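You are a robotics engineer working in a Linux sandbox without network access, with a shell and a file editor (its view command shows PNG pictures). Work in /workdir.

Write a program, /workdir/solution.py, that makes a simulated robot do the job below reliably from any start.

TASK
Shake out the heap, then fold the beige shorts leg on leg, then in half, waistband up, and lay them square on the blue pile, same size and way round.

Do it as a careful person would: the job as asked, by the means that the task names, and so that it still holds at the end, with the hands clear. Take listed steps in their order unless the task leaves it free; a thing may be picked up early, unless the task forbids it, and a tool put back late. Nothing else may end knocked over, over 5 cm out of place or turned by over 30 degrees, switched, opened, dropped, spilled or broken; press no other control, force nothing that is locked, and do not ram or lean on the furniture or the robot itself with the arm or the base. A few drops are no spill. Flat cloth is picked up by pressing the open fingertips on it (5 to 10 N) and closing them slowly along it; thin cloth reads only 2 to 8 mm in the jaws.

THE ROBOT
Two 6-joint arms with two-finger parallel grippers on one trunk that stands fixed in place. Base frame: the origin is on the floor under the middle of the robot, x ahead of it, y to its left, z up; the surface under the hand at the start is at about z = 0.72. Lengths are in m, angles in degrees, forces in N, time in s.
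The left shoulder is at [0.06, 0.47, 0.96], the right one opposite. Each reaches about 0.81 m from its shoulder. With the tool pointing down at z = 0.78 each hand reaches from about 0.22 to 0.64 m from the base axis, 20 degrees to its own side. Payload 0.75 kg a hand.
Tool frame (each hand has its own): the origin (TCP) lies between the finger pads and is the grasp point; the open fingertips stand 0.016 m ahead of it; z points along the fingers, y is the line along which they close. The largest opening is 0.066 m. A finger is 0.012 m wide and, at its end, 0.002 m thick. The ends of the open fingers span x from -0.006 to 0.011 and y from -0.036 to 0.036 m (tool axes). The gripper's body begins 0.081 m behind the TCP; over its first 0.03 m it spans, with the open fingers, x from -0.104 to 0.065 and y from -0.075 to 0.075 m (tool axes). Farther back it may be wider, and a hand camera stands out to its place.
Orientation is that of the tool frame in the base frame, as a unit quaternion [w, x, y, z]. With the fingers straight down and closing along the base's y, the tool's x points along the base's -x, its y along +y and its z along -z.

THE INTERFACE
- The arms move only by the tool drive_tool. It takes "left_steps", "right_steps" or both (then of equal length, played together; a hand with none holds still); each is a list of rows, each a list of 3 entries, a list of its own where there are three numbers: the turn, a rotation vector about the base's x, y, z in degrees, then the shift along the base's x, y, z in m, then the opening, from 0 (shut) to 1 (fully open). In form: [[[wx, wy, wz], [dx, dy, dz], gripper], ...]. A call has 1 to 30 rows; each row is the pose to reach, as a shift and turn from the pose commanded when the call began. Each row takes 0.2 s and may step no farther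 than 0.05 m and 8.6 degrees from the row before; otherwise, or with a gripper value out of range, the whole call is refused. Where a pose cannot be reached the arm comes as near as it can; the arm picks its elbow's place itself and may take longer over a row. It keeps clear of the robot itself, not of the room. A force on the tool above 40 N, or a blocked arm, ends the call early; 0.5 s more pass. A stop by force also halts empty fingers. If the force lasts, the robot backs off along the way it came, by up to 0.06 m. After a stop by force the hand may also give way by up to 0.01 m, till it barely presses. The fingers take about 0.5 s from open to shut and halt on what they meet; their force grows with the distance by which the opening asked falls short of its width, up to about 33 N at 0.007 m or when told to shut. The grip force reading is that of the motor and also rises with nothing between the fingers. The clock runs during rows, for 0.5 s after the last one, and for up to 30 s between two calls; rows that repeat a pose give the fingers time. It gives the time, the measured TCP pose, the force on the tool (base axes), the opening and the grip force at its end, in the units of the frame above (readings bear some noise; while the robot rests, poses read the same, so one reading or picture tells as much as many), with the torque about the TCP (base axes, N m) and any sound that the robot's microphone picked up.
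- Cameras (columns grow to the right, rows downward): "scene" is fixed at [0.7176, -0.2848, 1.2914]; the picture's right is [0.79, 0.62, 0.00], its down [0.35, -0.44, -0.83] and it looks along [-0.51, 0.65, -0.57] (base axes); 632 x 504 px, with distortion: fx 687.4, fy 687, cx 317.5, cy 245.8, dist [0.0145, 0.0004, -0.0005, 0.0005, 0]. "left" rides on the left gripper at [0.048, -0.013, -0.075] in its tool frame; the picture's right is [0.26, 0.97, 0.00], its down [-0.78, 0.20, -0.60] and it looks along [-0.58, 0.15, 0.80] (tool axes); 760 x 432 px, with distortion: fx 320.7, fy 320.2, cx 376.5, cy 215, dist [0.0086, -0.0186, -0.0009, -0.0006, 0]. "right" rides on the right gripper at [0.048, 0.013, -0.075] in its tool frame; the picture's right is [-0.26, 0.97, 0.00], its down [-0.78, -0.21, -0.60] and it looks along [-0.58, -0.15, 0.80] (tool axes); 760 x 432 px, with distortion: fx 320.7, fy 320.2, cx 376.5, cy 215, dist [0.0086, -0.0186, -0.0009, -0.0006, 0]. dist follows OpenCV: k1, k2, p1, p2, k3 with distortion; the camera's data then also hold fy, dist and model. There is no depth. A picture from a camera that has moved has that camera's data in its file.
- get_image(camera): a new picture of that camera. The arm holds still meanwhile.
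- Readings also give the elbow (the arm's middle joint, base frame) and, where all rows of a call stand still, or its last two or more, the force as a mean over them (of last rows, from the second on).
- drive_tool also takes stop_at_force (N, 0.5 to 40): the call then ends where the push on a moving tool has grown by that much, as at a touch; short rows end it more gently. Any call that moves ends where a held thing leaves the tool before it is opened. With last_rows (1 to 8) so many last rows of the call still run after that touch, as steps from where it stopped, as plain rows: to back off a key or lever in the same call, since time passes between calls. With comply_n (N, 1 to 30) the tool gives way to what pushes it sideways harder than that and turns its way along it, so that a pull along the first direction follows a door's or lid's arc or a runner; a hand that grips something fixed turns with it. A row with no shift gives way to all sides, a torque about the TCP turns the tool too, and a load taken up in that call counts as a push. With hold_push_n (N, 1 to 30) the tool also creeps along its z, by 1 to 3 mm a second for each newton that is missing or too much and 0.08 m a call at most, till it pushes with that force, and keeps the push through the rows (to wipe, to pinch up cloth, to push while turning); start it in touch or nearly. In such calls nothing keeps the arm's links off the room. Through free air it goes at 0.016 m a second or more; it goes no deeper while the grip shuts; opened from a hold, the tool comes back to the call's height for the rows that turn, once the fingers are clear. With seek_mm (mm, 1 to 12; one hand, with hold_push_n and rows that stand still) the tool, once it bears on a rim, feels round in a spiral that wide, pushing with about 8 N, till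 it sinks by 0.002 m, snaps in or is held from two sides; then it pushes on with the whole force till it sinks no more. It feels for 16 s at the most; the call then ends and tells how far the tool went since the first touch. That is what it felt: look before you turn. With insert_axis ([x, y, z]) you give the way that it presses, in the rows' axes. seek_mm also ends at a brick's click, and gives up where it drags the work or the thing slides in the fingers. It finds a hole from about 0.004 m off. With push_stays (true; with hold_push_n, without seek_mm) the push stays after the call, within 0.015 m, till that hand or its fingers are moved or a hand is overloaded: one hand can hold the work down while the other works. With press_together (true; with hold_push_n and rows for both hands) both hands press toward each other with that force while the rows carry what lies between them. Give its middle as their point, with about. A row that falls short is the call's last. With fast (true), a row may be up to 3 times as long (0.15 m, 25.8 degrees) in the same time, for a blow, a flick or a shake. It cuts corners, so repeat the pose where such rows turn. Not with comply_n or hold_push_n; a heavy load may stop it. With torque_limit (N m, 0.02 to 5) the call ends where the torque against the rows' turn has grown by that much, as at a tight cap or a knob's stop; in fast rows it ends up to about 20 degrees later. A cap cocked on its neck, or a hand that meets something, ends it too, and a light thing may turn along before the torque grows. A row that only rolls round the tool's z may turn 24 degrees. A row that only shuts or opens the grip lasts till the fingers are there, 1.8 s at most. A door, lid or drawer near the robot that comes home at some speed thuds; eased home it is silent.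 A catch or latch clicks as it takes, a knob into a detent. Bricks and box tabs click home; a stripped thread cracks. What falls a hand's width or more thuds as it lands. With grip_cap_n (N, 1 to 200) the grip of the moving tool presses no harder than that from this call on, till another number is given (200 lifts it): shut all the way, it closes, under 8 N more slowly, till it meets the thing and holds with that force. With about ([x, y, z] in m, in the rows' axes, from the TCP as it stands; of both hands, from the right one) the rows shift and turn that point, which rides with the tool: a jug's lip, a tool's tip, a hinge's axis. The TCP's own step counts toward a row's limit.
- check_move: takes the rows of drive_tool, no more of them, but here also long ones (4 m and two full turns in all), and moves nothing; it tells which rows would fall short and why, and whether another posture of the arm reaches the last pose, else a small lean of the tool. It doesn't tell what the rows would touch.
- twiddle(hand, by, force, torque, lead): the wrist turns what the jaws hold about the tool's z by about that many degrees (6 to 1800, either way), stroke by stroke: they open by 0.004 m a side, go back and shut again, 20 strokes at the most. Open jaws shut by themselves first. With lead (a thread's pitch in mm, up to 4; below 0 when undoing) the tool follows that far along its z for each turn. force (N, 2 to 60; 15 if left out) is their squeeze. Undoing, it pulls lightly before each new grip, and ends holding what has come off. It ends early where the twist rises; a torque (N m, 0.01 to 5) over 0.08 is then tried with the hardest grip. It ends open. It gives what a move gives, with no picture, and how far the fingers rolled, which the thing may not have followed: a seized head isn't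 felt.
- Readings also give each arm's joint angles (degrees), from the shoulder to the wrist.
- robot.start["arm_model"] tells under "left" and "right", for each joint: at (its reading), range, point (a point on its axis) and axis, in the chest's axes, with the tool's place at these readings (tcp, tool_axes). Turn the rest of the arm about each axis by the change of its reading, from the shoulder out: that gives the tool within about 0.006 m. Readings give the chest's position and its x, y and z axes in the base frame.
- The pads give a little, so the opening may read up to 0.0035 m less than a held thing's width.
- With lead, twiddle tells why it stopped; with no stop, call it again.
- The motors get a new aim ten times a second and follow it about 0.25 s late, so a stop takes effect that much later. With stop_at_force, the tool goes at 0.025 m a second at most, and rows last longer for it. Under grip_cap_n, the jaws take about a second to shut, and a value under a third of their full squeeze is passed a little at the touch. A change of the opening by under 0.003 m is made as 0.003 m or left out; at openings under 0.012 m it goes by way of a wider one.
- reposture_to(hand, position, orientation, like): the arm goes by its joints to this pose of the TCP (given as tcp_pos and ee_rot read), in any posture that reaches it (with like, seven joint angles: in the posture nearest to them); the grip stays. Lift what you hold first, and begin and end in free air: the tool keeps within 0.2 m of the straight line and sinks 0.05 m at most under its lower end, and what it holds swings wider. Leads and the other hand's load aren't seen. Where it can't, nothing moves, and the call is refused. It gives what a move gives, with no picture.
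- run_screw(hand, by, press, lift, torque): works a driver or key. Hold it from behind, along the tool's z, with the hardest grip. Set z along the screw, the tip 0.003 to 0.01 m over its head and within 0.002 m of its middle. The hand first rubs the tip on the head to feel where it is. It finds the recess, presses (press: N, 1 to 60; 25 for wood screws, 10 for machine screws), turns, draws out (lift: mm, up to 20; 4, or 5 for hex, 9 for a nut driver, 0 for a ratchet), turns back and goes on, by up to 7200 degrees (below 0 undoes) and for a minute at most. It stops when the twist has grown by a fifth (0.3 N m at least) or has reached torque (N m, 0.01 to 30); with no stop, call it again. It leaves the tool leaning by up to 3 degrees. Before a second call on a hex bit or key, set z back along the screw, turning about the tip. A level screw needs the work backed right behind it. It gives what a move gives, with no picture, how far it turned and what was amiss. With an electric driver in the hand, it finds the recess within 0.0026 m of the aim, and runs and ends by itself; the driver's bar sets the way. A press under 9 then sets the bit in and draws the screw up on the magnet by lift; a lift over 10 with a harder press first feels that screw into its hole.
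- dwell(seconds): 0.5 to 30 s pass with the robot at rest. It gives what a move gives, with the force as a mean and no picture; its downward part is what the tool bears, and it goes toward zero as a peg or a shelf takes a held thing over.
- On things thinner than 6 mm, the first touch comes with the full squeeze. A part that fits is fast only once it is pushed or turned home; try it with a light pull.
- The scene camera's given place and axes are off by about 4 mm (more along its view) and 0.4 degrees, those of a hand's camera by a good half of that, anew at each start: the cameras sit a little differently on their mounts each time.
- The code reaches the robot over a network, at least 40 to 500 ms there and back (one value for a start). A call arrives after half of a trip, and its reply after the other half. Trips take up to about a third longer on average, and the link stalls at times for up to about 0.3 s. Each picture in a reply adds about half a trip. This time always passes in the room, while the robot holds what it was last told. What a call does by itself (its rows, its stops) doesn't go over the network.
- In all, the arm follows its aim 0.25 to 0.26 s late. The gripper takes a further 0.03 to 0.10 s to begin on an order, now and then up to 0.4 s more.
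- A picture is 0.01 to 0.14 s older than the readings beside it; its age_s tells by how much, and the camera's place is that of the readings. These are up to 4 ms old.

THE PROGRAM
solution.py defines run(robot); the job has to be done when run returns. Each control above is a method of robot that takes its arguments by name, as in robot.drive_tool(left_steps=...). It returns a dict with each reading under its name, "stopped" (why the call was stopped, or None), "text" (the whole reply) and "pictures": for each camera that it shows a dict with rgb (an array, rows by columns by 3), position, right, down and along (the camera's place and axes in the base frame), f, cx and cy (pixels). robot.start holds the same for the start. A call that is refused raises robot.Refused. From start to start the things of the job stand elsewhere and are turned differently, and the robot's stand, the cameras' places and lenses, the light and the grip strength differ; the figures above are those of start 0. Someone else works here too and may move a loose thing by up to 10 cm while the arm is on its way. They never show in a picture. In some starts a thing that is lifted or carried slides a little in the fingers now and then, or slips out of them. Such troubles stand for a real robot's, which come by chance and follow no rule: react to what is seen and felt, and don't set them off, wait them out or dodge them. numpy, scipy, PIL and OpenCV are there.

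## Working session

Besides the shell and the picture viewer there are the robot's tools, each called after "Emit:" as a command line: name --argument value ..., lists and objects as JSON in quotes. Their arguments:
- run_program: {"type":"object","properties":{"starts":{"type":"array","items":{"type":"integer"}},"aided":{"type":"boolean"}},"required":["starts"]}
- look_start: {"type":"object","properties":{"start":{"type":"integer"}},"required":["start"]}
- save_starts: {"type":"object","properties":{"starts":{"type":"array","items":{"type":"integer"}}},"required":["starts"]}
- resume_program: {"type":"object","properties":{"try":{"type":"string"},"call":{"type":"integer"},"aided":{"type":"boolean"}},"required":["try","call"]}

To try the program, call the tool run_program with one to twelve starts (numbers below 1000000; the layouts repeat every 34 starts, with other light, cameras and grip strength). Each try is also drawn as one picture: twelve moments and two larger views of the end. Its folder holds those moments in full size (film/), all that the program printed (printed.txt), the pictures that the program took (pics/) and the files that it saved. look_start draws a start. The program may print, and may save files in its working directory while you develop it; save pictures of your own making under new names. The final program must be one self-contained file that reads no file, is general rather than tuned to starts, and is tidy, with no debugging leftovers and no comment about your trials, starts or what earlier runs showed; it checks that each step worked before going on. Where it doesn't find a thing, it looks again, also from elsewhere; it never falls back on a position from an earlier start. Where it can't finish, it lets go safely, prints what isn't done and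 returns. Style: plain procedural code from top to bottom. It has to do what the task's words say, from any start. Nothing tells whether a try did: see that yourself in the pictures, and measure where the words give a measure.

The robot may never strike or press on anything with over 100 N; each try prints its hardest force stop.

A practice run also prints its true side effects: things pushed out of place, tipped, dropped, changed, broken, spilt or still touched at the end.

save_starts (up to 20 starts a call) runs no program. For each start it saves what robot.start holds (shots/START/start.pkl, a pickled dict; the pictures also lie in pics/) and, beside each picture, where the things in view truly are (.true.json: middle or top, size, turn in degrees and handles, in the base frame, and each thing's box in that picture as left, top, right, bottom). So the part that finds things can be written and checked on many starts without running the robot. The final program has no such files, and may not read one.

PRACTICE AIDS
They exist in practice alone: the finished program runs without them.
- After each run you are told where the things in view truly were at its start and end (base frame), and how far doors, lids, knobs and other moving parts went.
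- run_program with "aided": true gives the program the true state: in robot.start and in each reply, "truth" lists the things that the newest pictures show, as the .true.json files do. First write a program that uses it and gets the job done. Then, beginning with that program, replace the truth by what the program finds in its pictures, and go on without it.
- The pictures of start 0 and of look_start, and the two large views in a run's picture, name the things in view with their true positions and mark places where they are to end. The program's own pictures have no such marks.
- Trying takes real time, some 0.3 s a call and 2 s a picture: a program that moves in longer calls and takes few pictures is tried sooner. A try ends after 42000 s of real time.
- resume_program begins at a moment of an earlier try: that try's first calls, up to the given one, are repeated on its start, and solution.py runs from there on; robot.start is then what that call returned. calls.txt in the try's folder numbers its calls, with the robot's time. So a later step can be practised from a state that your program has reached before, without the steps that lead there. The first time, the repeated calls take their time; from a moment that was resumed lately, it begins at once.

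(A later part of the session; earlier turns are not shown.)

```bash
cd /workdir/dev; cat b_see.py c_find.py
```

```text
# ---------------------------------------------------------------- cameras

def finger_mask(h, shape):
    """Pixels of a hand's picture that its own fingers hide."""
    mask = np.zeros(shape, np.uint8)
    if h in HANDS:
        fingers = OPEN_FINGERS if S['reply'][h + '_width'] > HALF_OPENING else SHUT_FINGERS
        mask = cv2.dilate(cv2.fillPoly(mask, [np.array(finger) for finger in fingers], 1), disc(16))
    return (mask[:, ::-1] if h == 'right' else mask) > 0


def disc(radius):
    return cv2.getStructuringElement(cv2.MORPH_ELLIPSE, (2 * int(radius) + 1,) * 2)


def colour_kinds(rgb):
    """The colour class of each pixel, with red and blue balanced on the table's green."""
    r, g, b = cv2.split(cv2.GaussianBlur(rgb, (0, 0), 1.0) + 3)
    burnt = r > 250
    green = (r < 0.95 * g) & (b < g) & (r + b < 1.82 * g) & (g > 60)
    darkest, redness = 45, 0.96
    if green.sum() > 2000:
        gain = np.clip(np.sqrt(1.08 / np.median(b[green] / r[green])), 0.92, 1.05)
        r, b, darkest = r / gain, b * gain, max(darkest, 0.42 * np.median(g[green]))
        redness = np.clip(1.2 * np.median(r[green] / g[green]), 0.96, 1.02)
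    kind = np.zeros(r.shape, np.uint8)
    kind[(b > 1.06 * r) & (b > 1.02 * g) & (b > 35)] = GREY_BLUE
    kind[(b > 1.3 * r) & (b > 1.2 * g) & (b > 35)] = BLUE
    kind[(r < 0.95 * g) & (b < 0.99 * g) & (r + b < 1.86 * g) & (g > 28)] = GREEN
    kind[(r > redness * g) & (b < 0.93 * r) & (r > darkest) | burnt] = TAN
    return kind


def make_view(h, picture):
    """A picture with its colour classes and the joint readings that go with it."""
    view = dict(picture, hand=h, place=np.array(picture['position'], float),
                axes=np.array([picture['right'], picture['down'], picture['along']], float),
                lens=np.array([[picture['f'], 0, picture['cx']], [0, picture['fy'], picture['cy']], [0, 0, 1]]),
                dist=np.array(picture['dist'], float))
    view['given'] = view['place'], view['axes']
    if h in HANDS:
        sign = -SIDE[h]
        view['joints'] = np.array(S['reply'][h + '_joint angles'])[[0, 1, 3, 4, 5, 6]] * [sign, 1, 1, sign, 1, sign]
    view['kind'] = colour_kinds(np.asarray(picture['rgb'], np.float32))
    view['kind'][finger_mask(h, view['kind'].shape)] = HIDDEN
    view['rim'] = green_rim(view)
    return view


def camera_rays(view, pixels):
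    flat = cv2.undistortPoints(np.array(pixels, float).reshape(-1, 1, 2), view['lens'], view['dist']).reshape(-1, 2)
    return unit(np.c_[flat, np.ones(len(flat))])


def project(view, points):
    local = (np.asarray(points) - view['place']) @ view['axes'].T
    depth = np.maximum(local[..., 2], 1e-4)
    x, y = np.clip(local[..., 0] / depth, -9, 9), np.clip(local[..., 1] / depth, -9, 9)
    k1, k2, p1, p2, k3 = view['dist']
    r = np.minimum(x * x + y * y, 2.5)
    gain = 1 + k1 * r + k2 * r ** 2 + k3 * r ** 3
    return np.stack([view['cx'] + view['f'] * (x * gain + 2 * p1 * x * y + p2 * (r + 2 * x * x)),
                     view['cy'] + view['fy'] * (y * gain + p1 * (r + 2 * y * y) + 2 * p2 * x * y)], -1)


def green_rim(view):
    """Rays to the borders of the table's green, and the normal of the plane each border runs in."""
    green = cv2.morphologyEx(np.uint8(view['kind'] == GREEN), cv2.MORPH_OPEN, disc(1))
    clear = cv2.erode(np.uint8(~np.isin(view['kind'], (HIDDEN, BLUE))), disc(5), borderValue=0)
    here, ahead = [np.zeros((1, 2))], [np.ones((1, 2))]
    for line in cv2.findContours(green, cv2.RETR_LIST, cv2.CHAIN_APPROX_NONE)[0]:
        line = line[:, 0]
        if len(line) > 100:
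            after, before = np.roll(line, -8, 0), np.roll(line, 8, 0)
            straight = np.linalg.norm((after + before) / 2 - line, axis=1) < 1.3
            keep = straight & (clear[line[:, 1], line[:, 0]] > 0) & (np.arange(len(line)) % 5 == 0)
            along = unit(after - before)
            border = line + 0.5 * along[:, ::-1] * [-1, 1]
            here.append(border[keep])
            ahead.append((border + along)[keep])
    rays = camera_rays(view, np.vstack(here))
    return rays, unit(np.cross(rays, camera_rays(view, np.vstack(ahead))))


def box_corners(box):
    """Corners of (x, y, length, width, yaw), anticlockwise."""
    half = np.array([[1, 1], [-1, 1], [-1, -1], [1, -1]]) * box[2:4] / 2
    return box[:2] + half[:, :1] * towards(box[4]) + half[:, 1:] * towards(box[4] + 90)


def place_of(box):
    return box[[0, 1, 4]]


def landmarks(place, table, board):
    """The edges of table and board that border on green as seen from place: their two ends."""
    edges = []
    for box, top in ((table, TABLE), (board, TABLE + BOARD_THICKNESS)):
        if box is not None:
            corners = box_corners(box)
            for a, b in zip(corners, np.roll(corners, -1, 0)):
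                z = TABLE if (place[:2] - a) @ towards(heading(b - a) - 90) > 0 else top
                edges.append([at(a, z), at(b, z)][::1 if box is table else -1])
    return np.array(edges)


def match_edges(view, place, axes, edges, tolerance):
    """For each border ray, the edge it lies on, or -1."""
    rays, normals = view['rim'][0] @ axes, view['rim'][1] @ axes
    a, b = edges[:, 0] - place, edges[:, 1] - place
    planes = unit(np.cross(a, b))
    miss = np.abs(rays @ planes.T)
    miss[(rays @ np.cross(planes, a).T < 0) | (rays @ np.cross(b, planes).T < 0) | (normals @ planes.T < 0.975)] = 9
    return np.where(miss.min(1) < tolerance, miss.argmin(1), -1)


def edge_misses(view, place, axes, edges, match):
    planes = unit(np.cross(edges[:, 0] - place, edges[:, 1] - place))
    return (view['rim'][0][match >= 0] @ axes * planes[match[match >= 0]]).sum(1)


def true_camera(view, errors):
    """Place and axes of a camera, and how far its tool is off, given joint and mount errors."""
    place, axes = view['given']
    shift, turn = np.zeros(3), np.eye(3)
    if 'joints' in view:
        read, true = forward(view['hand'], view['joints']), forward(view['hand'], view['joints'] + errors[6:])
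        shift, turn = true[0] - read[0], true[1] @ read[1].T
        place = true[0] + turn @ (place - read[0])
    axes = cv2.Rodrigues(np.radians(errors[3:6]))[0] @ axes @ turn.T
    return place + errors[:3] @ axes, axes, shift


def calibrate(views, tolerances):
    """Fits the table, the board and each camera's errors so that all views agree on their edges."""
    mount = [0.0025] * 3 + [0.25] * 3
    spread = {'table': [0.05, 0.2, 0.05, 0.2, 1], 'board': [0.02] * 4 + [5], 'scene': [0.004] * 3 + [0.4] * 3,
              'left': mount + [1, 1, 1, 3, 3, 3], 'right': mount + [1, 1, 1, 3, 3, 3]}
    fit = S['fit']
    names = list(fit)
    cuts = np.cumsum([len(fit[name]) for name in names])[:-1]
    scale = np.concatenate([spread[name] for name in names])
    prior = np.concatenate([fit[name] * (name in ('table', 'board')) for name in names])

    def sights(x):
        guess = dict(zip(names, np.split(x, cuts)))
        for view in views:
            place, axes, shift = true_camera(view, guess[view['hand']])
            yield (view, place, axes, landmarks(place, guess['table'], guess.get('board'))), shift

    def misfit(x, matches, weights, tolerance):
        parts = [(x - prior) / scale]
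        for (sight, shift), match, weight in zip(sights(x), matches, weights):
            parts += [weight * np.arcsinh(edge_misses(*sight, match) * 8 / tolerance), shift / 0.012]
        return np.concatenate(parts)

    x = np.concatenate([fit[name] for name in names])
    for tolerance in tolerances:
        matches = [match_edges(*sight, tolerance) for sight, _ in sights(x)]
        weights = [np.sqrt(4 / (12 + np.bincount(m + 1)))[m[m >= 0] + 1] for m in matches]
        x = least_squares(misfit, x, x_scale=scale, max_nfev=4, args=(matches, weights, tolerance)).x
    fit.update(zip(names, np.split(x, cuts)))
    for view in views:
        view['place'], view['axes'], _ = true_camera(view, fit[view['hand']])


def settle(view):
    """Applies the calibration to a new view and trims its turn to the edges that it shows."""
    place, axes, _ = true_camera(view, S['fit'][view['hand']])
    edges = landmarks(place, S['fit']['table'], None)
    match = match_edges(view, place, axes, edges, 0.015)
    weight = np.sqrt(4 / (30 + np.bincount(match + 1)))[match[match >= 0] + 1]

    def misfit(turn):
        misses = edge_misses(view, place, cv2.Rodrigues(turn)[0] @ axes, edges, match)
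        return np.r_[weight * np.arcsinh(misses / 0.003), turn / 0.003]

    view['place'], view['axes'] = place, cv2.Rodrigues(least_squares(misfit, np.zeros(3), x_scale=0.003).x)[0] @ axes
    return view


# ---------------------------------------------------------------- maps of the table top

def to_cell(xy):
    return (np.asarray(xy)[..., :2] - MAP_ORIGIN) / CELL


def to_table(cell):
    return np.asarray(cell) * CELL + MAP_ORIGIN


def cells_of(mask):
    return to_table(np.argwhere(mask)[:, ::-1])


def polygon_mask(corners):
    return cv2.fillPoly(np.zeros(MAP_SHAPE, np.uint8), [np.int32(np.round(to_cell(corners)))], 1) > 0


def box_mask(box, margin=0.0):
    return polygon_mask(box_corners(box + np.array([0, 0, 2, 2, 0]) * margin))


def morph(mask, operation, radius):
    return cv2.morphologyEx(np.uint8(mask), operation, disc(round(radius / CELL))) > 0


def depth_in(mask):
    """How far inside the mask each cell lies; below zero outside."""
    inside, outside = (cv2.distanceTransform(np.uint8(part), cv2.DIST_L2, 5) for part in (mask, ~mask))
    return (inside - outside) * CELL


def sample(mask, points):
    cell = np.clip(np.round(to_cell(points)).astype(int), 0, np.array(MAP_SHAPE[::-1]) - 1)
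    return mask[cell[..., 1], cell[..., 0]]


def top_view(view, z, layer='kind'):
    """The picture as it falls on the level z, cell by cell."""
    rows, columns = np.mgrid[1.5:MAP_SHAPE[0]:4, 1.5:MAP_SHAPE[1]:4]
    pixels = project(view, np.dstack([to_table(np.dstack([columns, rows])), np.full(rows.shape, z)]))
    pixels = cv2.resize(np.float32(pixels), MAP_SHAPE[::-1])
    return cv2.remap(view[layer], pixels, None, cv2.INTER_NEAREST, borderValue=HIDDEN)


def blobs(mask):
    """The filled connected parts of a mask, largest first."""
    lines = cv2.findContours(np.uint8(mask), cv2.RETR_EXTERNAL, cv2.CHAIN_APPROX_NONE)[0]
    lines = sorted((line for line in lines if cv2.contourArea(line) * CELL ** 2 > 0.004), key=cv2.contourArea)
    return [cv2.drawContours(np.zeros(MAP_SHAPE, np.uint8), [line], 0, 1, -1) > 0 for line in lines[::-1]]


def outline(mask):
    lines = cv2.findContours(np.uint8(mask), cv2.RETR_EXTERNAL, cv2.CHAIN_APPROX_NONE)[0]
    return to_table(max(lines, key=len)[::-1, 0])


def fit_box(mask):
    """The smallest box around a mask, its length running away from the robot."""
    centre, size, yaw = cv2.minAreaRect(np.float32(outline(mask)))
    quarters = round(yaw / 90)
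    return np.array([*centre, *np.roll(size, quarters) + CELL, yaw - 90 * quarters])


def guess_table(views):
    """A first box around the green that the views show."""
    kinds = np.array([top_view(view, TABLE) for view in views])
    found = blobs((kinds == GREEN).sum(0) > 0.4 * (kinds != HIDDEN).sum(0))
    if not found:
        return None
    green = cells_of(found[0])
    near, far = np.percentile(green[:, 0], [10, 90]) @ np.array([[9, -1], [-1, 9]]) / 8
    rays = [(view['place'], view['rim'][0] @ view['axes']) for view in views]
    ys = np.concatenate([place[1] + (TABLE - place[2]) * (ray[:, 1] / ray[:, 2])[ray[:, 2] < -0.4] for place, ray in rays])
    right, left = np.percentile(ys, [2.5, 99])
    return np.array([(near + far) / 2, (left + right) / 2, far - near, left - right, 0])


def find_pile(views):
    """Where the top of the blue pile is, or None."""
    kinds = np.array([top_view(view, TABLE + PILE_HEIGHT - 0.005) for view in views])
    blue = np.isin(kinds, (BLUE, GREY_BLUE)).sum(0) > 2 * np.isin(kinds, (GREEN, TAN)).sum(0)
    deep = (kinds == BLUE).sum(0) / np.maximum((kinds != HIDDEN).sum(0), 1)
    found = [blob for blob in blobs(morph(blue & box_mask(S['fit']['table']), cv2.MORPH_OPEN, 0.008))
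             if deep[blob].sum() * CELL ** 2 > 0.015]
    return max(found, key=lambda blob: deep[blob].mean(), default=None)


def guess_board(views, pile):
    """A first box around the board under the pile."""
    kinds = np.array([top_view(view, TABLE + BOARD_THICKNESS) for view in views])
    wood = (kinds == TAN).sum(0) > np.maximum(2 * (kinds == GREEN).sum(0), 0.2 * (kinds != HIDDEN).sum(0))
    board = morph(wood & box_mask(pile, 0.035) | box_mask(pile, 0.004), cv2.MORPH_CLOSE, 0.01)
    return fit_box(morph(board, cv2.MORPH_OPEN, 0.06))

def find_cloth(views):
    """Where the beige cloth covers the table, and where bare table was seen."""
    kinds = np.array([top_view(view, TABLE + 0.006) for view in views])
    bare = morph((kinds == GREEN).any(0), cv2.MORPH_OPEN, 0.004)
    tan = (kinds == TAN).any(0) & ~bare & box_mask(S['fit']['table'], -0.006) & ~box_mask(S['fit']['board'], 0.008)
    found = blobs(morph(morph(tan, cv2.MORPH_CLOSE, 0.002), cv2.MORPH_OPEN, 0.002))
    warmth = np.zeros(MAP_SHAPE)
    for view, kind in zip(views, kinds):
        rgb = top_view(view, TABLE + 0.006, 'rgb') + 3.0
        warmth += (kind == TAN) * (1 - rgb[..., 2] / rgb[..., 0])
    warmth /= np.maximum((kinds == TAN).sum(0), 1)
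    found = [blob for blob in found if cells_of(blob)[:, 1].min() < S['fit']['board'][1]]
    return max(found, key=lambda blob: (warmth[blob] ** 2).sum()) if found else None, bare


def find_corners(cloth, bare):
    """The corners of the cloth's outline that stand against bare table."""
    line = outline(cloth)
    length = np.r_[0, np.cumsum(np.linalg.norm(np.diff(line[::2], axis=0), axis=1))]
    line = np.stack([np.interp(np.arange(0, length[-1], CELL), length, axis) for axis in line[::2].T], 1)
    back, ahead = unit(np.roll(line, 7, 0) - line), unit(np.roll(line, -7, 0) - line)
    opening = (heading(back.T) - heading(ahead.T)) % 360
    near_bare = morph(bare, cv2.MORPH_DILATE, 0.008)
    corners = []
    for i in np.flatnonzero(opening < 140):
        if np.roll(opening, 8 - i)[:17].argmin() != 8:
            continue
        arms = [line[(i + way_round * np.arange(3, 17)) % len(line)] for way_round in (1, -1)]
        edges = [unit(arm[7:].mean(0) - arm[:7].mean(0)) for arm in arms]
        angle = (heading(edges[1]) - heading(edges[0])) % 360
        if not 40 < angle < 135 or sample(near_bare, np.vstack(arms)).mean() < 0.8:
            continue
        reach = np.linalg.solve(np.array([edges[0], -edges[1]]).T, arms[1].mean(0) - arms[0].mean(0))
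        point = arms[0].mean(0) + reach[0] * edges[0]
        runs = []
        for way_round, edge in zip((1, -1), edges):
            rest = line[(i + way_round * np.arange(4, 120)) % len(line)] - point
            astray = np.abs(rest @ towards(heading(edge) + 90)) > 0.002 + 0.1 * np.abs(rest @ edge)
            runs.append(CELL * (4 + np.r_[astray, True].argmax()))
        ring = point + 0.045 * towards(np.arange(0, 360, 5)).T
        corners.append({'point': point, 'edges': edges, 'angle': angle, 'runs': runs,
                        'blunt': np.linalg.norm(line - point, axis=1).min(), 'crowd': sample(cloth, ring).mean()})
    return corners


def find_tip(cloth, point, outward):
    """The bit of the cloth near point that lies farthest outward, as a list of one corner or of none."""
    cells = cells_of(cloth)
    near = cells[np.linalg.norm(cells - point, axis=1) < 0.07]
    if len(near) == 0:
        return []
    tip = near[near @ outward > (near @ outward).max() - CELL].mean(0)
    inward = heading(cells[np.linalg.norm(cells - tip, axis=1) < 0.035].mean(0) - tip)
    return [{'point': tip, 'edges': [towards(inward - 45), towards(inward + 45)], 'blunt': 0.0}]


def roundness(corner):
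    """Small for the sharp square corner of a waistband, large for a fold."""
    return corner['blunt'] / 0.002 + abs(corner['angle'] - 90) / 12 + abs(corner['crowd'] - 0.26) / 0.04


def edge_point(cloth, point, outward, lane=0.012):
    """Where the cloth ends on the way outward through point."""
    along, across = np.meshgrid(np.arange(-0.07, 0.07, CELL), np.linspace(-lane, lane, 7))
    inside = sample(cloth, point + along[..., None] * outward + across[..., None] * towards(heading(outward) + 90))
    return point + outward * (along[inside].max() if inside.any() else 0.0)


def edge_line(cloth, a, b):
    """A place on the edge that runs about from a to b with the cloth on its left, headed along it."""
    outward = towards(heading(b - a) - 90)
    edge = np.array([edge_point(cloth, a + (b - a) * s, outward, CELL) for s in np.linspace(0.08, 0.92, 20)])
    fit = cv2.fitLine(np.float32(edge), cv2.DIST_L1, 0, 1e-4, 1e-4).ravel()
    return np.r_[fit[2:], heading(fit[:2] * np.sign(fit[:2] @ (b - a)))]


def waist_ends(cloth, left, right):
    """The two ends of the waistband's edge, which lies towards the robot from about left to about right."""
    edge, ends = edge_line(cloth, left, right), []
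    outward = towards(edge[2] - 90)
    for guess, sideways in ((left, -towards(edge[2])), (right, towards(edge[2]))):
        end = within(edge, (seen_from(edge, guess)[0], 0.024))
        end = edge_point(cloth, end, sideways, 0.006) + 0.024 * outward
        ends.append(edge_point(cloth, end - 0.022 * sideways, outward) + 0.022 * sideways)
    return ends


def find_inseam(view, hem, down):
    """Where the legs meet on the line of the hems: at the sharpest line that runs along them."""
    offsets = np.arange(0.1, -0.1, -CELL / 2)
    line = hem + offsets[:, None] * towards(heading(down) + 90)
    grid = line - np.arange(0.012, 0.09, CELL)[:, None, None] * down
    pixels = np.float32(project(view, np.dstack([grid, np.full(grid.shape[:2], TABLE + 0.012)])))
    strip = np.log(cv2.remap(np.float32(view['rgb'][..., 0]) + 10, pixels, None, cv2.INTER_LINEAR, borderMode=cv2.BORDER_REPLICATE))
    fine, coarse = (cv2.GaussianBlur(strip, (0, 0), blur, sigmaY=2) for blur in (1.2, 2.4))
    sharp = cv2.GaussianBlur(((fine - coarse) ** 2).mean(0)[None], (0, 0), 12)[0]
    return line[np.argmax(sharp * (1 - (offsets / 0.1) ** 2) ** 2)]


def fold_corner(cloth, planned):
    """Where the second fold is to meet the first one, headed down the legs of the doubled shorts."""
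    place = planned
    for _ in range(2):
        fold = edge_line(cloth, *within(place, [(-0.2, 0), (0.06, 0)]))
        waist, hem = (edge_line(cloth, *within(place, end)) for end in ([(-RISE, 0.18), (-RISE, 0.04)], [(LEG, 0.07), (LEG, 0.25)]))
        along = seen_from(fold, [waist[:2], hem[:2], planned[:2]])[:, 0] + [S['pile'][2], -LEG - 0.004, -0.004] - ROLL
        place = np.r_[within(fold, (np.clip(along[0], np.median(along) - 0.008, np.median(along) + 0.008), 0)), fold[2]]
    note('along', along - along[2])  # DEV
    return place


def misfit(cloth, shape, ignored=False):
    """How far the cloth sticks out of an outline or falls short of it, away from the board and the ignored cells."""
    inside, counted = polygon_mask(shape), ~(box_mask(S['fit']['board'], 0.03) | ignored)
    return max(-depth_in(a)[b & counted].min(initial=0) for a, b in ((inside, cloth), (cloth, inside)))


def doubled_misfit(cloth, place):
    """The same for the outline of shorts that lie leg on leg."""
    middle = within(place, DOUBLED.mean(0))
    shape = DOUBLED - DOUBLED.mean(0)
    return misfit(cloth, within(best_fit(np.float32(cloth) * 2 - 1, shape, np.r_[middle, place[2]], middle, 0.3, 15), shape))


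def cloth_shift(view, cloth, point):
    """How far the cloth's outline near point lies from its place in the map; None if it is gone."""
    kind, centre, span = top_view(view, TABLE + 0.008), tuple(np.round(to_cell(point))), 12
    tan = (kind == TAN) & ~box_mask(S['fit']['board'], 0.012)
    seen = cv2.getRectSubPix(np.float32(tan) - np.isin(kind, (GREEN, BLUE, GREY_BLUE)), (49, 49), centre)
    if np.abs(seen).sum() < 200:
        return np.zeros(2)
    known = cv2.getRectSubPix(np.float32(cloth) * 2 - 1, (49 + 2 * span,) * 2, centre)
    agreement = cv2.matchTemplate(known, seen, cv2.TM_CCORR).ravel() / np.abs(seen).sum()
    shifts = (span - np.mgrid[:2 * span + 1, :2 * span + 1][::-1].reshape(2, -1).T) * CELL
    best = np.argmax(agreement - 2.5 * np.linalg.norm(shifts, axis=1))
    note('track', np.round(shifts[best] * 1000), float(agreement[best]))  # DEV
    return shifts[best] if agreement[best] > 0.55 else None


def cast(view, line, height, level):
    """The cells of a level that the view shows in line with an outline this high above the table."""
    eye = view['place']
    return polygon_mask(eye[:2] + (line - eye[:2]) * (eye[2] - level) / (eye[2] - TABLE - height))


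def cloth_evidence(views, level):
    """Cell by cell, 1 where the views show cloth at this level, -1 where they show none, 0 where they can't tell."""
    seen = np.zeros(MAP_SHAPE, np.float32)
    for view in views:
        kind, top = top_view(view, level), cast(view, within(place_of(S['pile']), S['shape']), PILE_HEIGHT, level)
        wood = morph(cast(view, box_corners(S['fit']['board']), BOARD_THICKNESS, level) & ~top, cv2.MORPH_DILATE, 0.006)
        seen += np.float32((kind == TAN) & ~wood) - np.isin(kind, (GREEN, BLUE))
    return np.clip(seen, -1, 1)


def basket_evidence(views):
    """The same for the grey basket, at the level of its rim."""
    seen, level = np.zeros(MAP_SHAPE, np.float32), TABLE + BASKET_HEIGHT
    for view in views:
        kind, table = top_view(view, level), cast(view, box_corners(S['fit']['table']), 0, level)
        seen += np.isin(kind, (BLUE, GREY_BLUE)) | (kind == 0) & morph(table, cv2.MORPH_ERODE, 0.01)
        seen -= 4 * (kind == GREEN) + (kind == TAN)
    return np.clip(seen, -1, 1) * (box_mask(S['fit']['table'], 0.03) & ~box_mask(S['fit']['board'], 0.08))


def find_basket(views):
    """A box around the basket's rim, or None."""
    grey = morph(morph(basket_evidence(views) > 0, cv2.MORPH_CLOSE, 0.006), cv2.MORPH_OPEN, 0.04)
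    found = [blob for blob in blobs(grey) if cells_of(blob)[:, 1].max() < S['fit']['board'][1]]
    return fit_box(found[0]) if found else None


def best_fit(seen, shape, guess, pivot, stiffness, span=35):
    """The place near guess where an outline covers most evidence; it turns freely about pivot, and shifts against stiffness."""
    half, fits = 125, []
    patch = cv2.getRectSubPix(cv2.GaussianBlur(seen, (0, 0), 4), (2 * (half + span) + 1,) * 2, tuple(to_cell(guess)))
    shifts = (np.mgrid[:2 * span + 1, :2 * span + 1][::-1].reshape(2, -1).T - span) * CELL
    for turn in range(-25, 26):
        line = np.int32(np.round(within(np.array([half, half, guess[2] + turn]), shape / CELL)))
        stencil = cv2.fillPoly(np.zeros((2 * half + 1,) * 2, np.float32), [line], 1)
        swing = within(np.r_[pivot, turn], guess[:2] - pivot) - guess[:2]
        score = cv2.matchTemplate(patch, stencil, cv2.TM_CCORR).ravel() - stiffness * ((shifts - swing) ** 2).sum(1) / CELL ** 2
        fits.append((score.max() - 0.3 * turn ** 2, guess + np.r_[shifts[score.argmax()], turn]))
    return max(fits, key=lambda fit: fit[0])[1]


def find_shape(views, guess, pivot, stiffness):
    """The place near guess of cloth with the pile's outline."""
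    on_pile = sample(box_mask(S['pile']), within(guess, 0.7 * S['shape'])).mean()
    return best_fit(cloth_evidence(views, TABLE + 0.012 + PILE_HEIGHT * on_pile), S['shape'], guess, pivot, stiffness)
```

```bash
cd /workdir/dev; cat devlib.py e24.py; cat t_wfit.py; cat t_wdata.py
```

```text
import time,pickle,warnings
warnings.filterwarnings('ignore')
T0=time.time(); TR={}; LOG=[]; D={'tag':'survey'}
def note(*a):
    with open('log.txt','a') as f: print('[%d|%.1f]'%(time.time()-T0,S['reply']['time_s']),*[np.round(x,3).tolist() if isinstance(x,(np.ndarray,float)) else x for x in a],file=f)
def report(tag,hands=HANDS):
    r=S['reply']
    for h in hands:
        m=measured(h); note(tag,h,m[0],'err',np.round((m[0]-S[h][0])*1000).astype(int),'r',np.round(np.degrees((S[h][1].inv()*m[1]).as_rotvec()),1),'Fz',r[h+'_force'][2],'w',r[h+'_width']*1000,'g',r[h+'_grasp_force'])
def absorb(r):
    for t in r.get('truth',[]) or []:
        if t['name'].startswith('folded') and t['centre'][2]<0.745: continue
        TR[t['name']]=t
def truth(tag=''):
    t=TR.get('beige shorts')
    if t: note('  TRUTH',tag,t['own_corners'],'neck',t['neck'],'top',t['top_z'],'open',t['lies_open'],{k:v for k,v in t.items() if k not in('name','box','own_corners','neck','centre','top_z','lies_open','corners')} or '',t['corners'] if tag in('folded','end') else '')
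    return t
def tag(t): D['tag']=t
def record(h,r,tag=None):
    absorb(r)
    LOG.append(dict(h=h,tag=tag or D['tag'],truth=dict(TR),t=S['reply']['time_s'],reply={k:v for k,v in S['reply'].items() if k not in('pictures','text','truth')}))
    pickle.dump(LOG,open('log.pkl','wb'))
    pickle.dump({k:v for k,v in S.items() if k in('fit','near','shape','basket','pile','middle','hints')},open('state.pkl','wb'))
def snap(h,tag):
    r=S['robot'].get_image(camera=h); record(h,r,tag); return truth(tag) if any(t['name']=='beige shorts' for t in r.get('truth') or []) else None
def dev_start():
    robot=S['robot']
    for h in HANDS+('scene',): record(h,robot.start,'start')
    D['v']=v=int(abs(robot.start['left_tcp_pos'][0])*1e4); globals().update(variant(v)); note('start',v,variant(v))
def dev_corner(corners,idx,every=None,held=None):
    t=TR.get('beige shorts')
    def miss(c): return min(np.linalg.norm(c['point']-t['own_corners'][i][:2]) for i in idx) if t else 0
    truth(D['tag'])
    for c in (corners if every is None else every)[:6]: note('   corner','*' if miss(c)<.033 else ' ',c['point'],*(('tip',) if 'angle' not in c else (round(c['angle']),'round',round(roundness(c),1))),'span',0. if held is None else float(np.linalg.norm(at(c['point'],TABLE)-held)))
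    if corners and miss(corners[0])>0.033: note('VISION WRONG',corners[0]['point'])
    return [c for c in corners if miss(c)<=0.033]
def dev_corners(): return TR['beige shorts']['own_corners']+[TR['beige shorts']['neck']] if 'beige shorts' in TR else np.zeros((4,3))
def dev_hang(): pass
def dev_bites(*a): note('bites',[(b[0].round(3).tolist(),None if b[2] is None else (round(heading(b[2].apply([-1,0,0]))),round(np.degrees(np.arccos(-.99999*b[2].apply(UP)[2]))))) for b in a])
DEV_END=505
def variant(v):
    return {'PATIENCE':700}
class DevStop(Exception): pass
_record=record
def record(*a):
    _record(*a)
    if S['reply']['time_s']>DEV_END+40*(D['tag'] in('basket','carry','end','final')) and not globals().get('MOCK'): raise DevStop
_dc=dev_corner
def dev_corner(corners,idx,every=None,held=None):
    r=_dc(corners,idx,every,held)
    if every is None and D.get('restarts'):
        old=D['tag']
        for c in [c for c in corners if 'angle' in c][:3]:
            if D['restarts']>2 or S['reply']['time_s']>DEV_END-60: break
            b=corner_bite('left',c,180,0.016)
            if b[2] is None: continue
            t=touch_point(b[0],b[2]); back=-b[2].apply(UP) if b[2].apply([1,0,0])[2]<0 else UP
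            move({'left':[way(t+0.09*back+0.08*UP,b[2],1,0.11,by_joints=True),way(t+0.09*back)]})
            tag('probe'); picture('left'); LOG[-1]['corner']=c
            move({'left':[way(t+0.09*back+0.1*UP,step=0.1)]})
        tag(old)
    if every is None: LOG[-1]['corners']=corners
    return r
_so=shake_out
def shake_out():
    D['restarts']=D.get('restarts',-1)+1; note('PASS',D['restarts'])
    return _so()
_fs=fold_and_stack
def fold_and_stack():
    r=_fs(); note('RESULT',r)
    if S['reply']['time_s']<DEV_END-130 and 'place' in D:
        place=D['place']; corner=within(place,S['pile'][2:4]*[-0.5,0.5]-[0,0.04])
        tag('forced')
        ok=pinch({'left':edge_bite('left',corner,-towards(place[2]),[place[2]+90,place[2]-90])},level=TABLE+(PILE_HEIGHT+0.01)*sample(box_mask(S['pile']),corner))
        note('FORCED',ok)
        if ok:
            move({'left':[way(S['left'][0]+0.15*UP),carry('left',at(S['left'][0][:2],1.15),tool_yaw('left'),0.07)]})
            put_down(); r=_fs(); note('RESULT',r)
    return r
_run=run
def run(robot):
    try: _run(robot)
    except DevStop: print('dev stop')
from t_base import *
O=[o for o in pickle.load(open('/workdir/tmp/wdata.pkl','rb')) if o['i']>=2]
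for o in O:
    S.update(o['st']); hand=np.r_[o['hand'][:2],o['aim'][2]]; o['h']=hand
    g=np.r_[within(hand,-o['grip']),hand[2]]; on=sample(box_mask(S['pile']),within(g,0.7*S['shape'])).mean(); o['on']=on
    o['ev']=cloth_evidence([o['view']],TABLE+0.012+PILE_HEIGHT*on)
def test(w,k,off,neg=1):
    E=[]
    for o in O:
        S.update(o['st']); hand=o['h']; g=np.r_[within(hand,-o['grip']-off),hand[2]]; ev=o['ev'].copy()
        if w: ev[box_mask(np.r_[within(g,(-0.139-0.1+w,0)),0.2,0.5,g[2]])]=0
        ev[ev<0]*=neg
        p=best_fit(ev,S['shape'],g,hand[:2],k,12); E.append(np.r_[seen_from(o['true'],p[:2])*1000,p[2]-o['true'][2],o['i']])
    E=np.array(E); l=E[:,3]>=4
    print(w,k,off,neg,'mid',E[~l,:3].mean(0).round(1),E[~l,:3].std(0).round(1),'late',E[l,:3].mean(0).round(1),E[l,:3].std(0).round(1),np.abs(E[l,:3]-E[l,:3].mean(0)).max(0).round(1),flush=True)
for a in eval(sys.argv[1]): test(*a)
from t_base import *
import re
def kab(A,B):
    a,b=A-A.mean(0),B-B.mean(0); t=np.degrees(np.arctan2((a[:,0]*b[:,1]-a[:,1]*b[:,0]).sum(),(a*b).sum())); return np.r_[B.mean(0)-within(np.r_[0,0,t],A.mean(0)),t]
def pts(e):
    t=e['truth']['beige shorts']; return np.array(t['own_corners']+[t['neck']]*2)[:,:2]
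out=[]
for d in sorted(sum((glob.glob('/workdir/runs/%s_start*'%r) for r in sys.argv[1].split(',')),[])):
    s=int(d.split('start')[1]); L=runlog(int(d.split('/')[-1][:3]),s); st=pickle.load(open(d+'/state.pkl','rb')); S.update(st); txt=open(d+'/log.txt').read()
    T=[[eval(y) for y in x] for x in re.findall(r'towed \S+ aim (\[.*?\]) hand (\[.*?\]) seen (\[.*?\])',txt)]; F=[eval(x) for x in re.findall(r'folded (\[.*?\]) grip',txt)]; G=[eval(x) for x in re.findall(r'folded \[.*?\] grip (\[.*?\])',txt)]
    js=[i for i,e in enumerate(L) if e['tag']=='end']
    if not js: continue
    j=js[0]; W=[settle(V(e)) for e in L[j:j+2]]; end=find_shape(W,place_of(S['pile']),S['pile'][:2],.3); A=seen_from(end,pts(L[j+1]))
    C=[e for e in L[:j] if e['tag']=='carry']; f=[e for e in L[:j] if e['tag']=='folded'][-1]
    v=settle(V(f)); out.append(dict(s=s,i=-1,st=st,view=v,true=kab(A,pts(f)),hand=fingertip('left') if 0 else None,seen=np.array(F[0]),grip=np.array(G[0])))
    for i,e in enumerate(C):
        v=settle(V(e)); out.append(dict(s=s,i=i,st=st,view=v,true=kab(A,pts(e)),aim=np.array(T[i][0]),hand=np.array(T[i][1]),seen=np.array(T[i][2]),grip=np.array(G[0])))
pickle.dump(out,open('/workdir/tmp/wdata.pkl','wb'))
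for s in sorted({o['s'] for o in out}):
    O=[o for o in out if o['s']==s]
    print(s,'err',' '.join('%3d %3d %4.1f |'%(*(seen_from(o['true'],o['seen'][:2])*1000),o['seen'][2]-o['true'][2]) for o in O))
    print('    grip',(O[0]['grip']*1000).round(),' '.join('%4d %3d z%3d |'%(*(seen_from(o['true'],o['hand'][:2])*1000),o['hand'][2]*1000) for o in O[1:]))
```

```bash
cd /workdir/dev; for f in a_arm b_see c_find d_job; do cp $f.py ${f}_028.py; done; grep -h STOPPED ../runs/028_start*/log.txt | cut -c1-330 | head -40
```

```text
[264|61.4] STOPPED stopped in row 6 (right hand): the force on the tool passed its limit at 40 N (the readings are from after the stop); the commanded pose is now the measured one  [3]
[1334|213.0] STOPPED stopped in row 2 (left hand): the force on the tool passed its limit at 50 N (the readings are from after the stop); the commanded pose is now the measured one  [1, 2]
[1351|214.0] STOPPED stopped in row 1 (left hand): the force on the tool passed its limit at 53 N (the readings are from after the stop); the commanded pose is now the measured one  [1]
[1367|215.0] STOPPED stopped in row 1 (left hand): the force on the tool passed its limit at 58 N (the readings are from after the stop); the commanded pose is now the measured one  [1]
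[1383|216.0] STOPPED stopped in row 3 (left hand): the force on the tool passed its limit at 51 N (the readings are from after the stop); the commanded pose is now the measured one  [3]
[1588|248.0] STOPPED stopped in row 2 (left hand): the force on the tool passed its limit at 50 N (the readings are from after the stop); the commanded pose is now the measured one  [1, 2]
[1608|249.6] STOPPED stopped in row 1 (left hand): the force on the tool passed its limit at 40 N (the readings are from after the stop); the commanded pose is now the measured one  [1]
[1622|250.9] STOPPED stopped in row 1 (left hand): the force on the tool passed its limit at 40 N (the readings are from after the stop); the commanded pose is now the measured one  [1]
[1640|252.1] STOPPED stopped in row 3 (left hand): the force on the tool passed its limit at 50 N (the readings are from after the stop); the commanded pose is now the measured one  [3]
[2474|413.3] STOPPED stopped in row 6 (right hand): the force on the tool passed its limit at 49 N (the readings are from after the stop); the commanded pose is now the measured one  [3]
[2505|417.7] STOPPED stopped in row 4 (right hand): the force on the tool passed its limit at 40 N (the readings are from after the stop); the commanded pose is now the measured one  [5, 6]
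[495|87.6] STOPPED stopped in row 5 (right hand): the force on the tool passed its limit at 44 N (the readings are from after the stop); the commanded pose is now the measured one  [3]
[1506|262.9] STOPPED stopped in row 5 (right hand): the force on the tool passed its limit at 40 N (the readings are from after the stop); the commanded pose is now the measured one  [3]
[2151|392.9] STOPPED stopped in row 5 (right hand): the force on the tool passed its limit at 40 N (the readings are from after the stop); the commanded pose is now the measured one  [3]
[2233|403.4] STOPPED stopped in row 4 (left hand): the held thing left the tool; the commanded pose is now the measured one  [4]
[2540|451.5] STOPPED stopped in row 5 (right hand): the force on the tool passed its limit at 42 N (the readings are from after the stop); the commanded pose is now the measured one  [3]
[697|142.3] STOPPED stopped in row 4 (left hand): the held thing left the tool; the commanded pose is now the measured one  [5, 6]
[2565|449.1] STOPPED stopped in row 3 (left hand): the held thing left the tool; the commanded pose is now the measured one  [5, 6]
[701|160.6] STOPPED stopped in row 6 (left hand): the force on the tool passed its limit at 47 N (the readings are from after the stop); the commanded pose is now the measured one  [3]
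[729|163.9] STOPPED stopped in row 2 (left hand): the force on the tool passed its limit at 50 N (the readings are from after the stop); the commanded pose is now the measured one  [5, 6]
[745|165.8] STOPPED stopped in row 7 (left hand): the force on the tool passed its limit at 40 N (the readings are from after the stop); the commanded pose is now the measured one  [5, 6]
[1682|297.6] STOPPED stopped in row 2 (left hand): the force on the tool passed its limit at 44 N (the readings are from after the stop); the commanded pose is now the measured one  [1, 2]
[1700|298.8] STOPPED stopped in row 1 (left hand): the force on the tool passed its limit at 51 N (the readings are from after the stop); the commanded pose is now the measured one  [1]
[1717|300.0] STOPPED stopped in row 1 (left hand): the force on the tool passed its limit at 46 N (the readings are from after the stop); the commanded pose is now the measured one  [1]
[1735|301.4] STOPPED stopped in row 3 (left hand): the force on the tool passed its limit at 50 N (the readings are from after the stop); the commanded pose is now the measured one  [3]
[2702|438.5] STOPPED stopped in row 6 (left hand): the force on the tool passed its limit at 43 N (the readings are from after the stop); the commanded pose is now the measured one  [3]
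[2738|442.0] STOPPED stopped in row 2 (left hand): the force on the tool passed its limit at 44 N (the readings are from after the stop); the commanded pose is now the measured one  [5, 6]
[345|68.8] STOPPED stopped in row 5 (right hand): the force on the tool passed its limit at 42 N (the readings are from after the stop); the commanded pose is now the measured one  [3]
[1597|241.7] STOPPED stopped in row 2 (left hand): the force on the tool passed its limit at 56 N (the readings are from after the stop); the commanded pose is now the measured one  [1, 2]
[1617|243.2] STOPPED stopped in row 1 (left hand): the force on the tool passed its limit at 64 N (the readings are from after the stop); the commanded pose is now the measured one  [1]
[1634|244.7] STOPPED stopped in row 1 (left hand): the force on the tool passed its limit at 55 N (the readings are from after the stop); the commanded pose is now the measured one  [1]
[1655|246.2] STOPPED stopped in row 3 (left hand): the force on the tool passed its limit at 62 N (the readings are from after the stop); the commanded pose is now the measured one  [3]
[1908|283.8] STOPPED stopped in row 3 (left hand): the held thing left the tool; the commanded pose is now the measured one  [5, 6]
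[309|86.9] STOPPED stopped in row 5 (left hand): the force on the tool passed its limit at 40 N (the readings are from after the stop); the commanded pose is now the measured one  [3]
[1230|226.5] STOPPED stopped in row 4 (left hand): the held thing left the tool; the commanded pose is now the measured one  [5, 6]
[1637|273.2] STOPPED stopped in row 3 (left hand): the force on the tool passed its limit at 45 N (the readings are from after the stop); the commanded pose is now the measured one  [3]
[2638|430.9] STOPPED stopped in row 4 (right hand): the held thing left the tool; the commanded pose is now the measured one  [5, 6]
[1614|239.8] STOPPED stopped in row 2 (left hand): the force on the tool passed its limit at 59 N (the readings are from after the stop); the commanded pose is now the measured one  [1, 2]
[1632|241.2] STOPPED stopped in row 1 (left hand): the force on the tool passed its limit at 60 N (the readings are from after the stop); the commanded pose is now the measured one  [1]
[1651|242.6] STOPPED stopped in row 1 (left hand): the force on the tool passed its limit at 61 N (the readings are from after the stop); the commanded pose is now the measured one  [1]
```

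```bash
cd /workdir/dev; cat mock.py | head -120; cat t_base.py
```

```text
import sys,pickle,json,numpy as np,os,time
from scipy.spatial.transform import Rotation as Rot
sys.path.insert(0,'/workdir/dev')
import lib0
from u import runlog,load
from t_arm import gap
FAULT=float(os.environ.get('FAULT',0))
class R:
    class Refused(Exception): pass
    def __init__(s,n):
        s.start=pickle.load(open(f'/workdir/shots/{n%34}/start.pkl','rb')); s.r=dict(s.start); s.n=n; s.L=[]; import glob; d=sorted(glob.glob(f'/workdir/runs/02[5-7]_start{n}'))[-1]; s.state=pickle.load(open(d+'/state.pkl','rb')); s.log=pickle.load(open(d+'/log.pkl','rb')); s.txt=open(d+'/log.txt').read()
        s.c={h:(np.array(s.r[h+'_tcp_pos']),Rot.from_quat(np.roll(s.r[h+'_ee_rot'],-1))) for h in('left','right')}; s.t=time.time()
    def drive_tool(s,fast=False,**k):
        r=dict(s.r); n=0; T={}
        if time.time()-s.t>1.2: print('   compute',round(time.time()-s.t,1),g['D']['tag'])
        assert not (fast and 'hold_push_n' in k)
        for h in('left','right'):
            rows=k.get(h+'_steps')
            if rows is None: continue
            assert 1<=len(rows)<=30 and n in(0,len(rows)); n=len(rows)
            p0,R0=s.c[h];pp,RR=p0,R0;bad=0
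            for w,d,gr in rows:
                p=p0+d;Q=Rot.from_rotvec(np.radians(w))*R0
                assert np.linalg.norm(p-pp)<=(0.15 if fast else 0.05) and np.degrees((Q*RR.inv()).magnitude())<=(25.8 if fast else 8.6)
                if not lib0.ok(h,p,Q) and not bad: print(s.n,'t',round(r['time_s'],1),g['D']['tag'],'unreach',h,p.round(3),lib0.ik(h,p,Q));bad=1
                pp,RR=p,Q; T.setdefault(h,[]).append((p,Q))
                if 'clutter' in g['S'] and g['D']['tag'] not in('survey','basket') and not bad and not g['clears_clutter'](*g['with_errors'](h,p,Q,1)): print(s.n,'t',round(r['time_s'],1),g['D']['tag'],'clutter',h,p.round(3));bad=1
            if 'hold_push_n' in k: p=p-[0,0,0.003]
            s.c[h]=(p-[0,0,0.005*('hold_push_n' in k)],Q)
            r[h+'_tcp_pos']=p.tolist();r[h+'_ee_rot']=lib0.r2q(Q);r[h+'_width']=max(gr*0.066,(0.003 if g.get('LT')=='heap' else 0.005) if np.random.rand()>=FAULT else np.random.choice([0,0.002,0.012]))
        gs=[gap(*[T[h][i] if h in T else s.c[h] for h in('left','right')]) for i in range(n)]; gg=min(gs)
        if gg[0]<.115: i=gs.index(gg); print(s.n,'t',round(r['time_s'],1),g['D']['tag'],'gap',gg,'row',i,'/',n,'end',gs[-1][0],[(T[h][i] if h in T else s.c[h])[0].round(2) for h in('left','right')])
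        if s.L: r.update({k:v for k,v in s.L[0]['reply'].items() if 'joint' in k})
        r['time_s']+=0.2*n+0.7;s.r=r;s.t=time.time();return dict(r)
    def get_image(s,camera):
        s.r['time_s']+=0.3
        return {'pictures':{camera:s.start['pictures'][camera]},'truth':[]}
def fake(g):
    real=g['find_cloth']; rp=g['find_pile']; S=g['S']; A=np.array
    def find_cloth(views):
        t=g['LT']=g['D']['tag']
        if t=='heap':
            w=A(r.W[3][:2]) if not g['D'].get('restarts') else S['middle']+[-.1,-.05]; sg=1 if w[0]>S['middle'][0] else -1; w=w+sg*0.016*g['towards'](18)
            P=[w,w+sg*.15*g['towards'](153),w+sg*.21*g['towards'](198),w+sg*.15*g['towards'](243)]
        if t[:3]=='fan': h=g['fingertip']('left')[:2]; P=[h+[0,-.1],h+[-.285,-.02],h+[-.24,.2],h+[-.1,.15]]
        D=A([(-.278,0),(0,0),(.2,.04),(.2,.305),(0,.28),(-.278,.185)]); F=np.r_[D[1:],(D*[1,-1])[:0:-1]]
        if t=='flat': a,b=g['ENDS']; g['FP']=np.r_[(a+b)/2,g['heading'](a-b)-90]; P=g['within'](g['FP'],F+[.278,0])
        if t[:3]=='gap': F[[1,-1],1]=0; P=g['within'](g['FP'],F+[.14-.035*int(t[3]),0])
        if t=='doubled': P=g['within'](g['doubled_place'](),g['DOUBLED'])
        if t=='folded': P=g['within'](g['folded_place'](),[[0,0],[.275,0],[.275,-.18],[.21,-.2],[.21,-.31],[0,-.27]])
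        m=g['polygon_mask'](A(P)); return m,~m
    def survey():
        S.update(r.state); S['fit']['left'][:]=0; S['fit']['right'][:]=0
        r.W=[e for e in r.log if e['tag']=='survey'][-1]['truth']['beige shorts']['own_corners']; S['middle']=np.mean(r.W,0)[:2]
        import re; S['basket']=A(eval(re.search(r'survey \S+ (\[.*?\]|None)',r.txt).group(1))); S['clutter']=g['box_mask'](S['basket'],0.008); return True
    g['survey']=survey
    g['find_cloth']=find_cloth; g['cloth_shift']=lambda *a:np.zeros(2); g['find_pile']=lambda v:rp(v) if g['D']['tag']=='survey' else g['box_mask'](S['pile'])
    rb=g['basket_evidence']; g['basket_evidence']=lambda v:rb(v) if g['D']['tag']=='survey' else np.float32(g['box_mask'](S['basket']))*2-1
    tv=g['top_view']; g['top_view']=lambda v,z,l='kind':np.where(g['box_mask'](S['pile']),3,1) if g['D']['tag']=='pile' else tv(v,z,l)
    g['settle']=lambda v:v; g['find_shape']=lambda v,gs,p,k:gs; g['MOCK']=1; g['misfit']=lambda *a:0.01; g['waist_ends']=lambda c,a,b:[(a+b)/2+k*.19*g['unit'](a-b) for k in(1,-1)]; g['find_inseam']=lambda v,p,d:p; lf=g['lay_flat']; g['lay_flat']=lambda u:g.update(ENDS=lf(u)) or g['ENDS']
os.makedirs('/workdir/tmp/m'+sys.argv[1],exist_ok=True); os.chdir('/workdir/tmp/m'+sys.argv[1])
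for n in map(int,sys.argv[1:]):
    if os.path.exists('log.txt'): os.remove('log.txt')
    np.random.seed(n); g={};exec(compile(open('/workdir/solution.py').read(),'/workdir/solution.py','exec'),g); r=R(n); fake(g); g['run'](r); print(n,'time',round(r.r['time_s']),g['D']['tag']); os.system('grep -E "[0-9]] (place|NO LOOK|no tool|RESULT|FORCED)" log.txt | uniq -f1 | cut -c1-150')
import sys,time;sys.path.insert(0,'/workdir/dev')
from u import *
import os
for f in ('a_arm','b_see','c_find'):
    if os.path.exists(f'/workdir/dev/{f}.py'): exec(compile(open(f'/workdir/dev/{f}.py').read(),f'/workdir/dev/{f}.py','exec'))
def note(*a): pass
np.set_printoptions(precision=2,suppress=True,linewidth=220,legacy='1.25')
def V(e):
    S['reply']=e['reply']; v=make_view(e['h'],load(e['file'])); v['tag']=e['tag']; v['truth']=e['truth']; return v
def setup(run,s,fresh=False):
    L=runlog(run,s); f=f'/workdir/tmp/fit_{run}_{s}.pkl'
    if os.path.exists(f) and not fresh: S['fit']=pickle.load(open(f,'rb')); return L
    W=[V(e) for e in L if e['tag'] in('start','survey')]; t=time.time()
    S['fit']={'table':guess_table(W),'scene':np.zeros(6),'left':np.zeros(12),'right':np.zeros(12)}; t0=S['fit']['table'].copy()
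    calibrate(W,(0.15,0.08,0.04)); S['fit']['board']=b0=guess_board(W,fit_box(find_pile(W))); calibrate(W,(0.04,0.02))
    b=[e for e in L if e['tag']=='survey'][-1]['truth'].get('pile board'); B=S['fit']['board']
    if b: print(s,'%.1fs'%(time.time()-t),'table',S['fit']['table'].round(3),'init',((t0-S['fit']['table'])[:4]*1000).round(),'board0',((b0[:2]-b['centre'][:2])*1000).round(),'err',((B[:2]-b['centre'][:2])*1000).round(),(B[2:4]*1000).round(),round((B[4]-b['yaw']+45)%90-45,1))
    pickle.dump(S['fit'],open(f,'wb')); return L
def pic(im,x0,x1,y0,y1,k=2):
    a,b=np.round(to_cell([[x0,y0],[x1,y1]])).astype(int); a=np.maximum(a,0)
    return np.ascontiguousarray(im[a[1]*k:b[1]*k,a[0]*k:b[0]*k].transpose(1,0,2)[::-1,::-1,::-1])
def rgbmap(W,z,k=2):
    rows,cols=np.mgrid[0:MAP_SHAPE[0]*k,0:MAP_SHAPE[1]*k]/k; P=np.dstack([to_table(np.dstack([cols,rows])),np.full(rows.shape,z)]).astype(np.float32); out=np.zeros(P.shape,np.uint8)
    for v in W[::-1]:
        uv=project(v,P).astype(np.float32); m=cv2.remap(v['kind'],uv,None,0,borderValue=HIDDEN); m=(m!=HIDDEN)&((m!=0)|(out.sum(2)==0)); out[m]=cv2.remap(v['rgb'],uv,None,1)[m]
    return out
def cp(p,k=2): return tuple(np.round(to_cell(p)*k).astype(int).tolist())
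def poly(im,P,col,k=2,closed=True): cv2.polylines(im,[np.int32(np.round(to_cell(P)*k))],closed,col,1)
```

```bash
cd /workdir/runs; grep -l "arrivals" /dev/null; for d in 028_start*; do if grep -q "STOPPED.*\[1, 2\]" $d/log.txt; then echo $d; grep -B3 -A7 -m1 "STOPPED.*\[1, 2\]" $d/log.txt | cut -c1-170; break; fi; done; echo; grep -h STOPPED 028_start*/log.txt | grep -v "force on\|held thing" | cut -c1-400
```

```text
028_start205
[1321|207.8]   TRUTH end [[0.444, 0.387, 0.774], [0.475, 0.399, 0.769], [0.533, 0.506, 0.769], [0.522, 0.495, 0.789]] neck [0.536, 0.683, 0.777] top 0.794 open 0.31  [[0.
[1322|207.8]   TRUTH final [[0.444, 0.387, 0.774], [0.475, 0.399, 0.769], [0.533, 0.506, 0.769], [0.522, 0.495, 0.789]] neck [0.536, 0.683, 0.777] top 0.794 open 0.31  
[1322|207.8] RESULT None
[1334|213.0] STOPPED stopped in row 2 (left hand): the force on the tool passed its limit at 50 N (the readings are from after the stop); the commanded pose is now the me
[1351|214.0] STOPPED stopped in row 1 (left hand): the force on the tool passed its limit at 53 N (the readings are from after the stop); the commanded pose is now the me
[1367|215.0] STOPPED stopped in row 1 (left hand): the force on the tool passed its limit at 58 N (the readings are from after the stop); the commanded pose is now the me
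[1367|215.0] low left [0.288, 0.644, 0.782] err [0, 0, 0] r [0.0, 0.0, 0.0] Fz 11.8 w 64.8 g 0.0
[1383|216.0] STOPPED stopped in row 3 (left hand): the force on the tool passed its limit at 51 N (the readings are from after the stop); the commanded pose is now the me
[1417|218.2] press left [0.29, 0.647, 0.782] err [1, 0, 0] r [0.0, 0.0, 0.0] Fz 15.3 w 65.4 g 0.0
[1451|220.1] shut left [0.31, 0.65, 0.783] err [-5, 4, 1] r [-0.2, 0.0, -0.5] Fz 8.8 w 8.1 g 17.3
[1477|221.7] lift left [0.31, 0.643, 0.821] err [-4, -2, -6] r [-1.1, 1.0, 0.1] Fz -9.0 w 6.8 g 13.6

[1423|260.7] STOPPED None row 1 (row 1: the arm can't take that pose from this posture; short by 0.007 m and 0.0 degrees) [1, 2, 3, 4]
[1459|263.9] STOPPED None row 8 (row 8: the arm can't take that pose from this posture; short by 0.021 m and 0.0 degrees) [4, 7, 10]
[1621|280.5] STOPPED None row 16 (row 16: the arm is stretched; short by 0.003 m and 4.0 degrees) [16]
```

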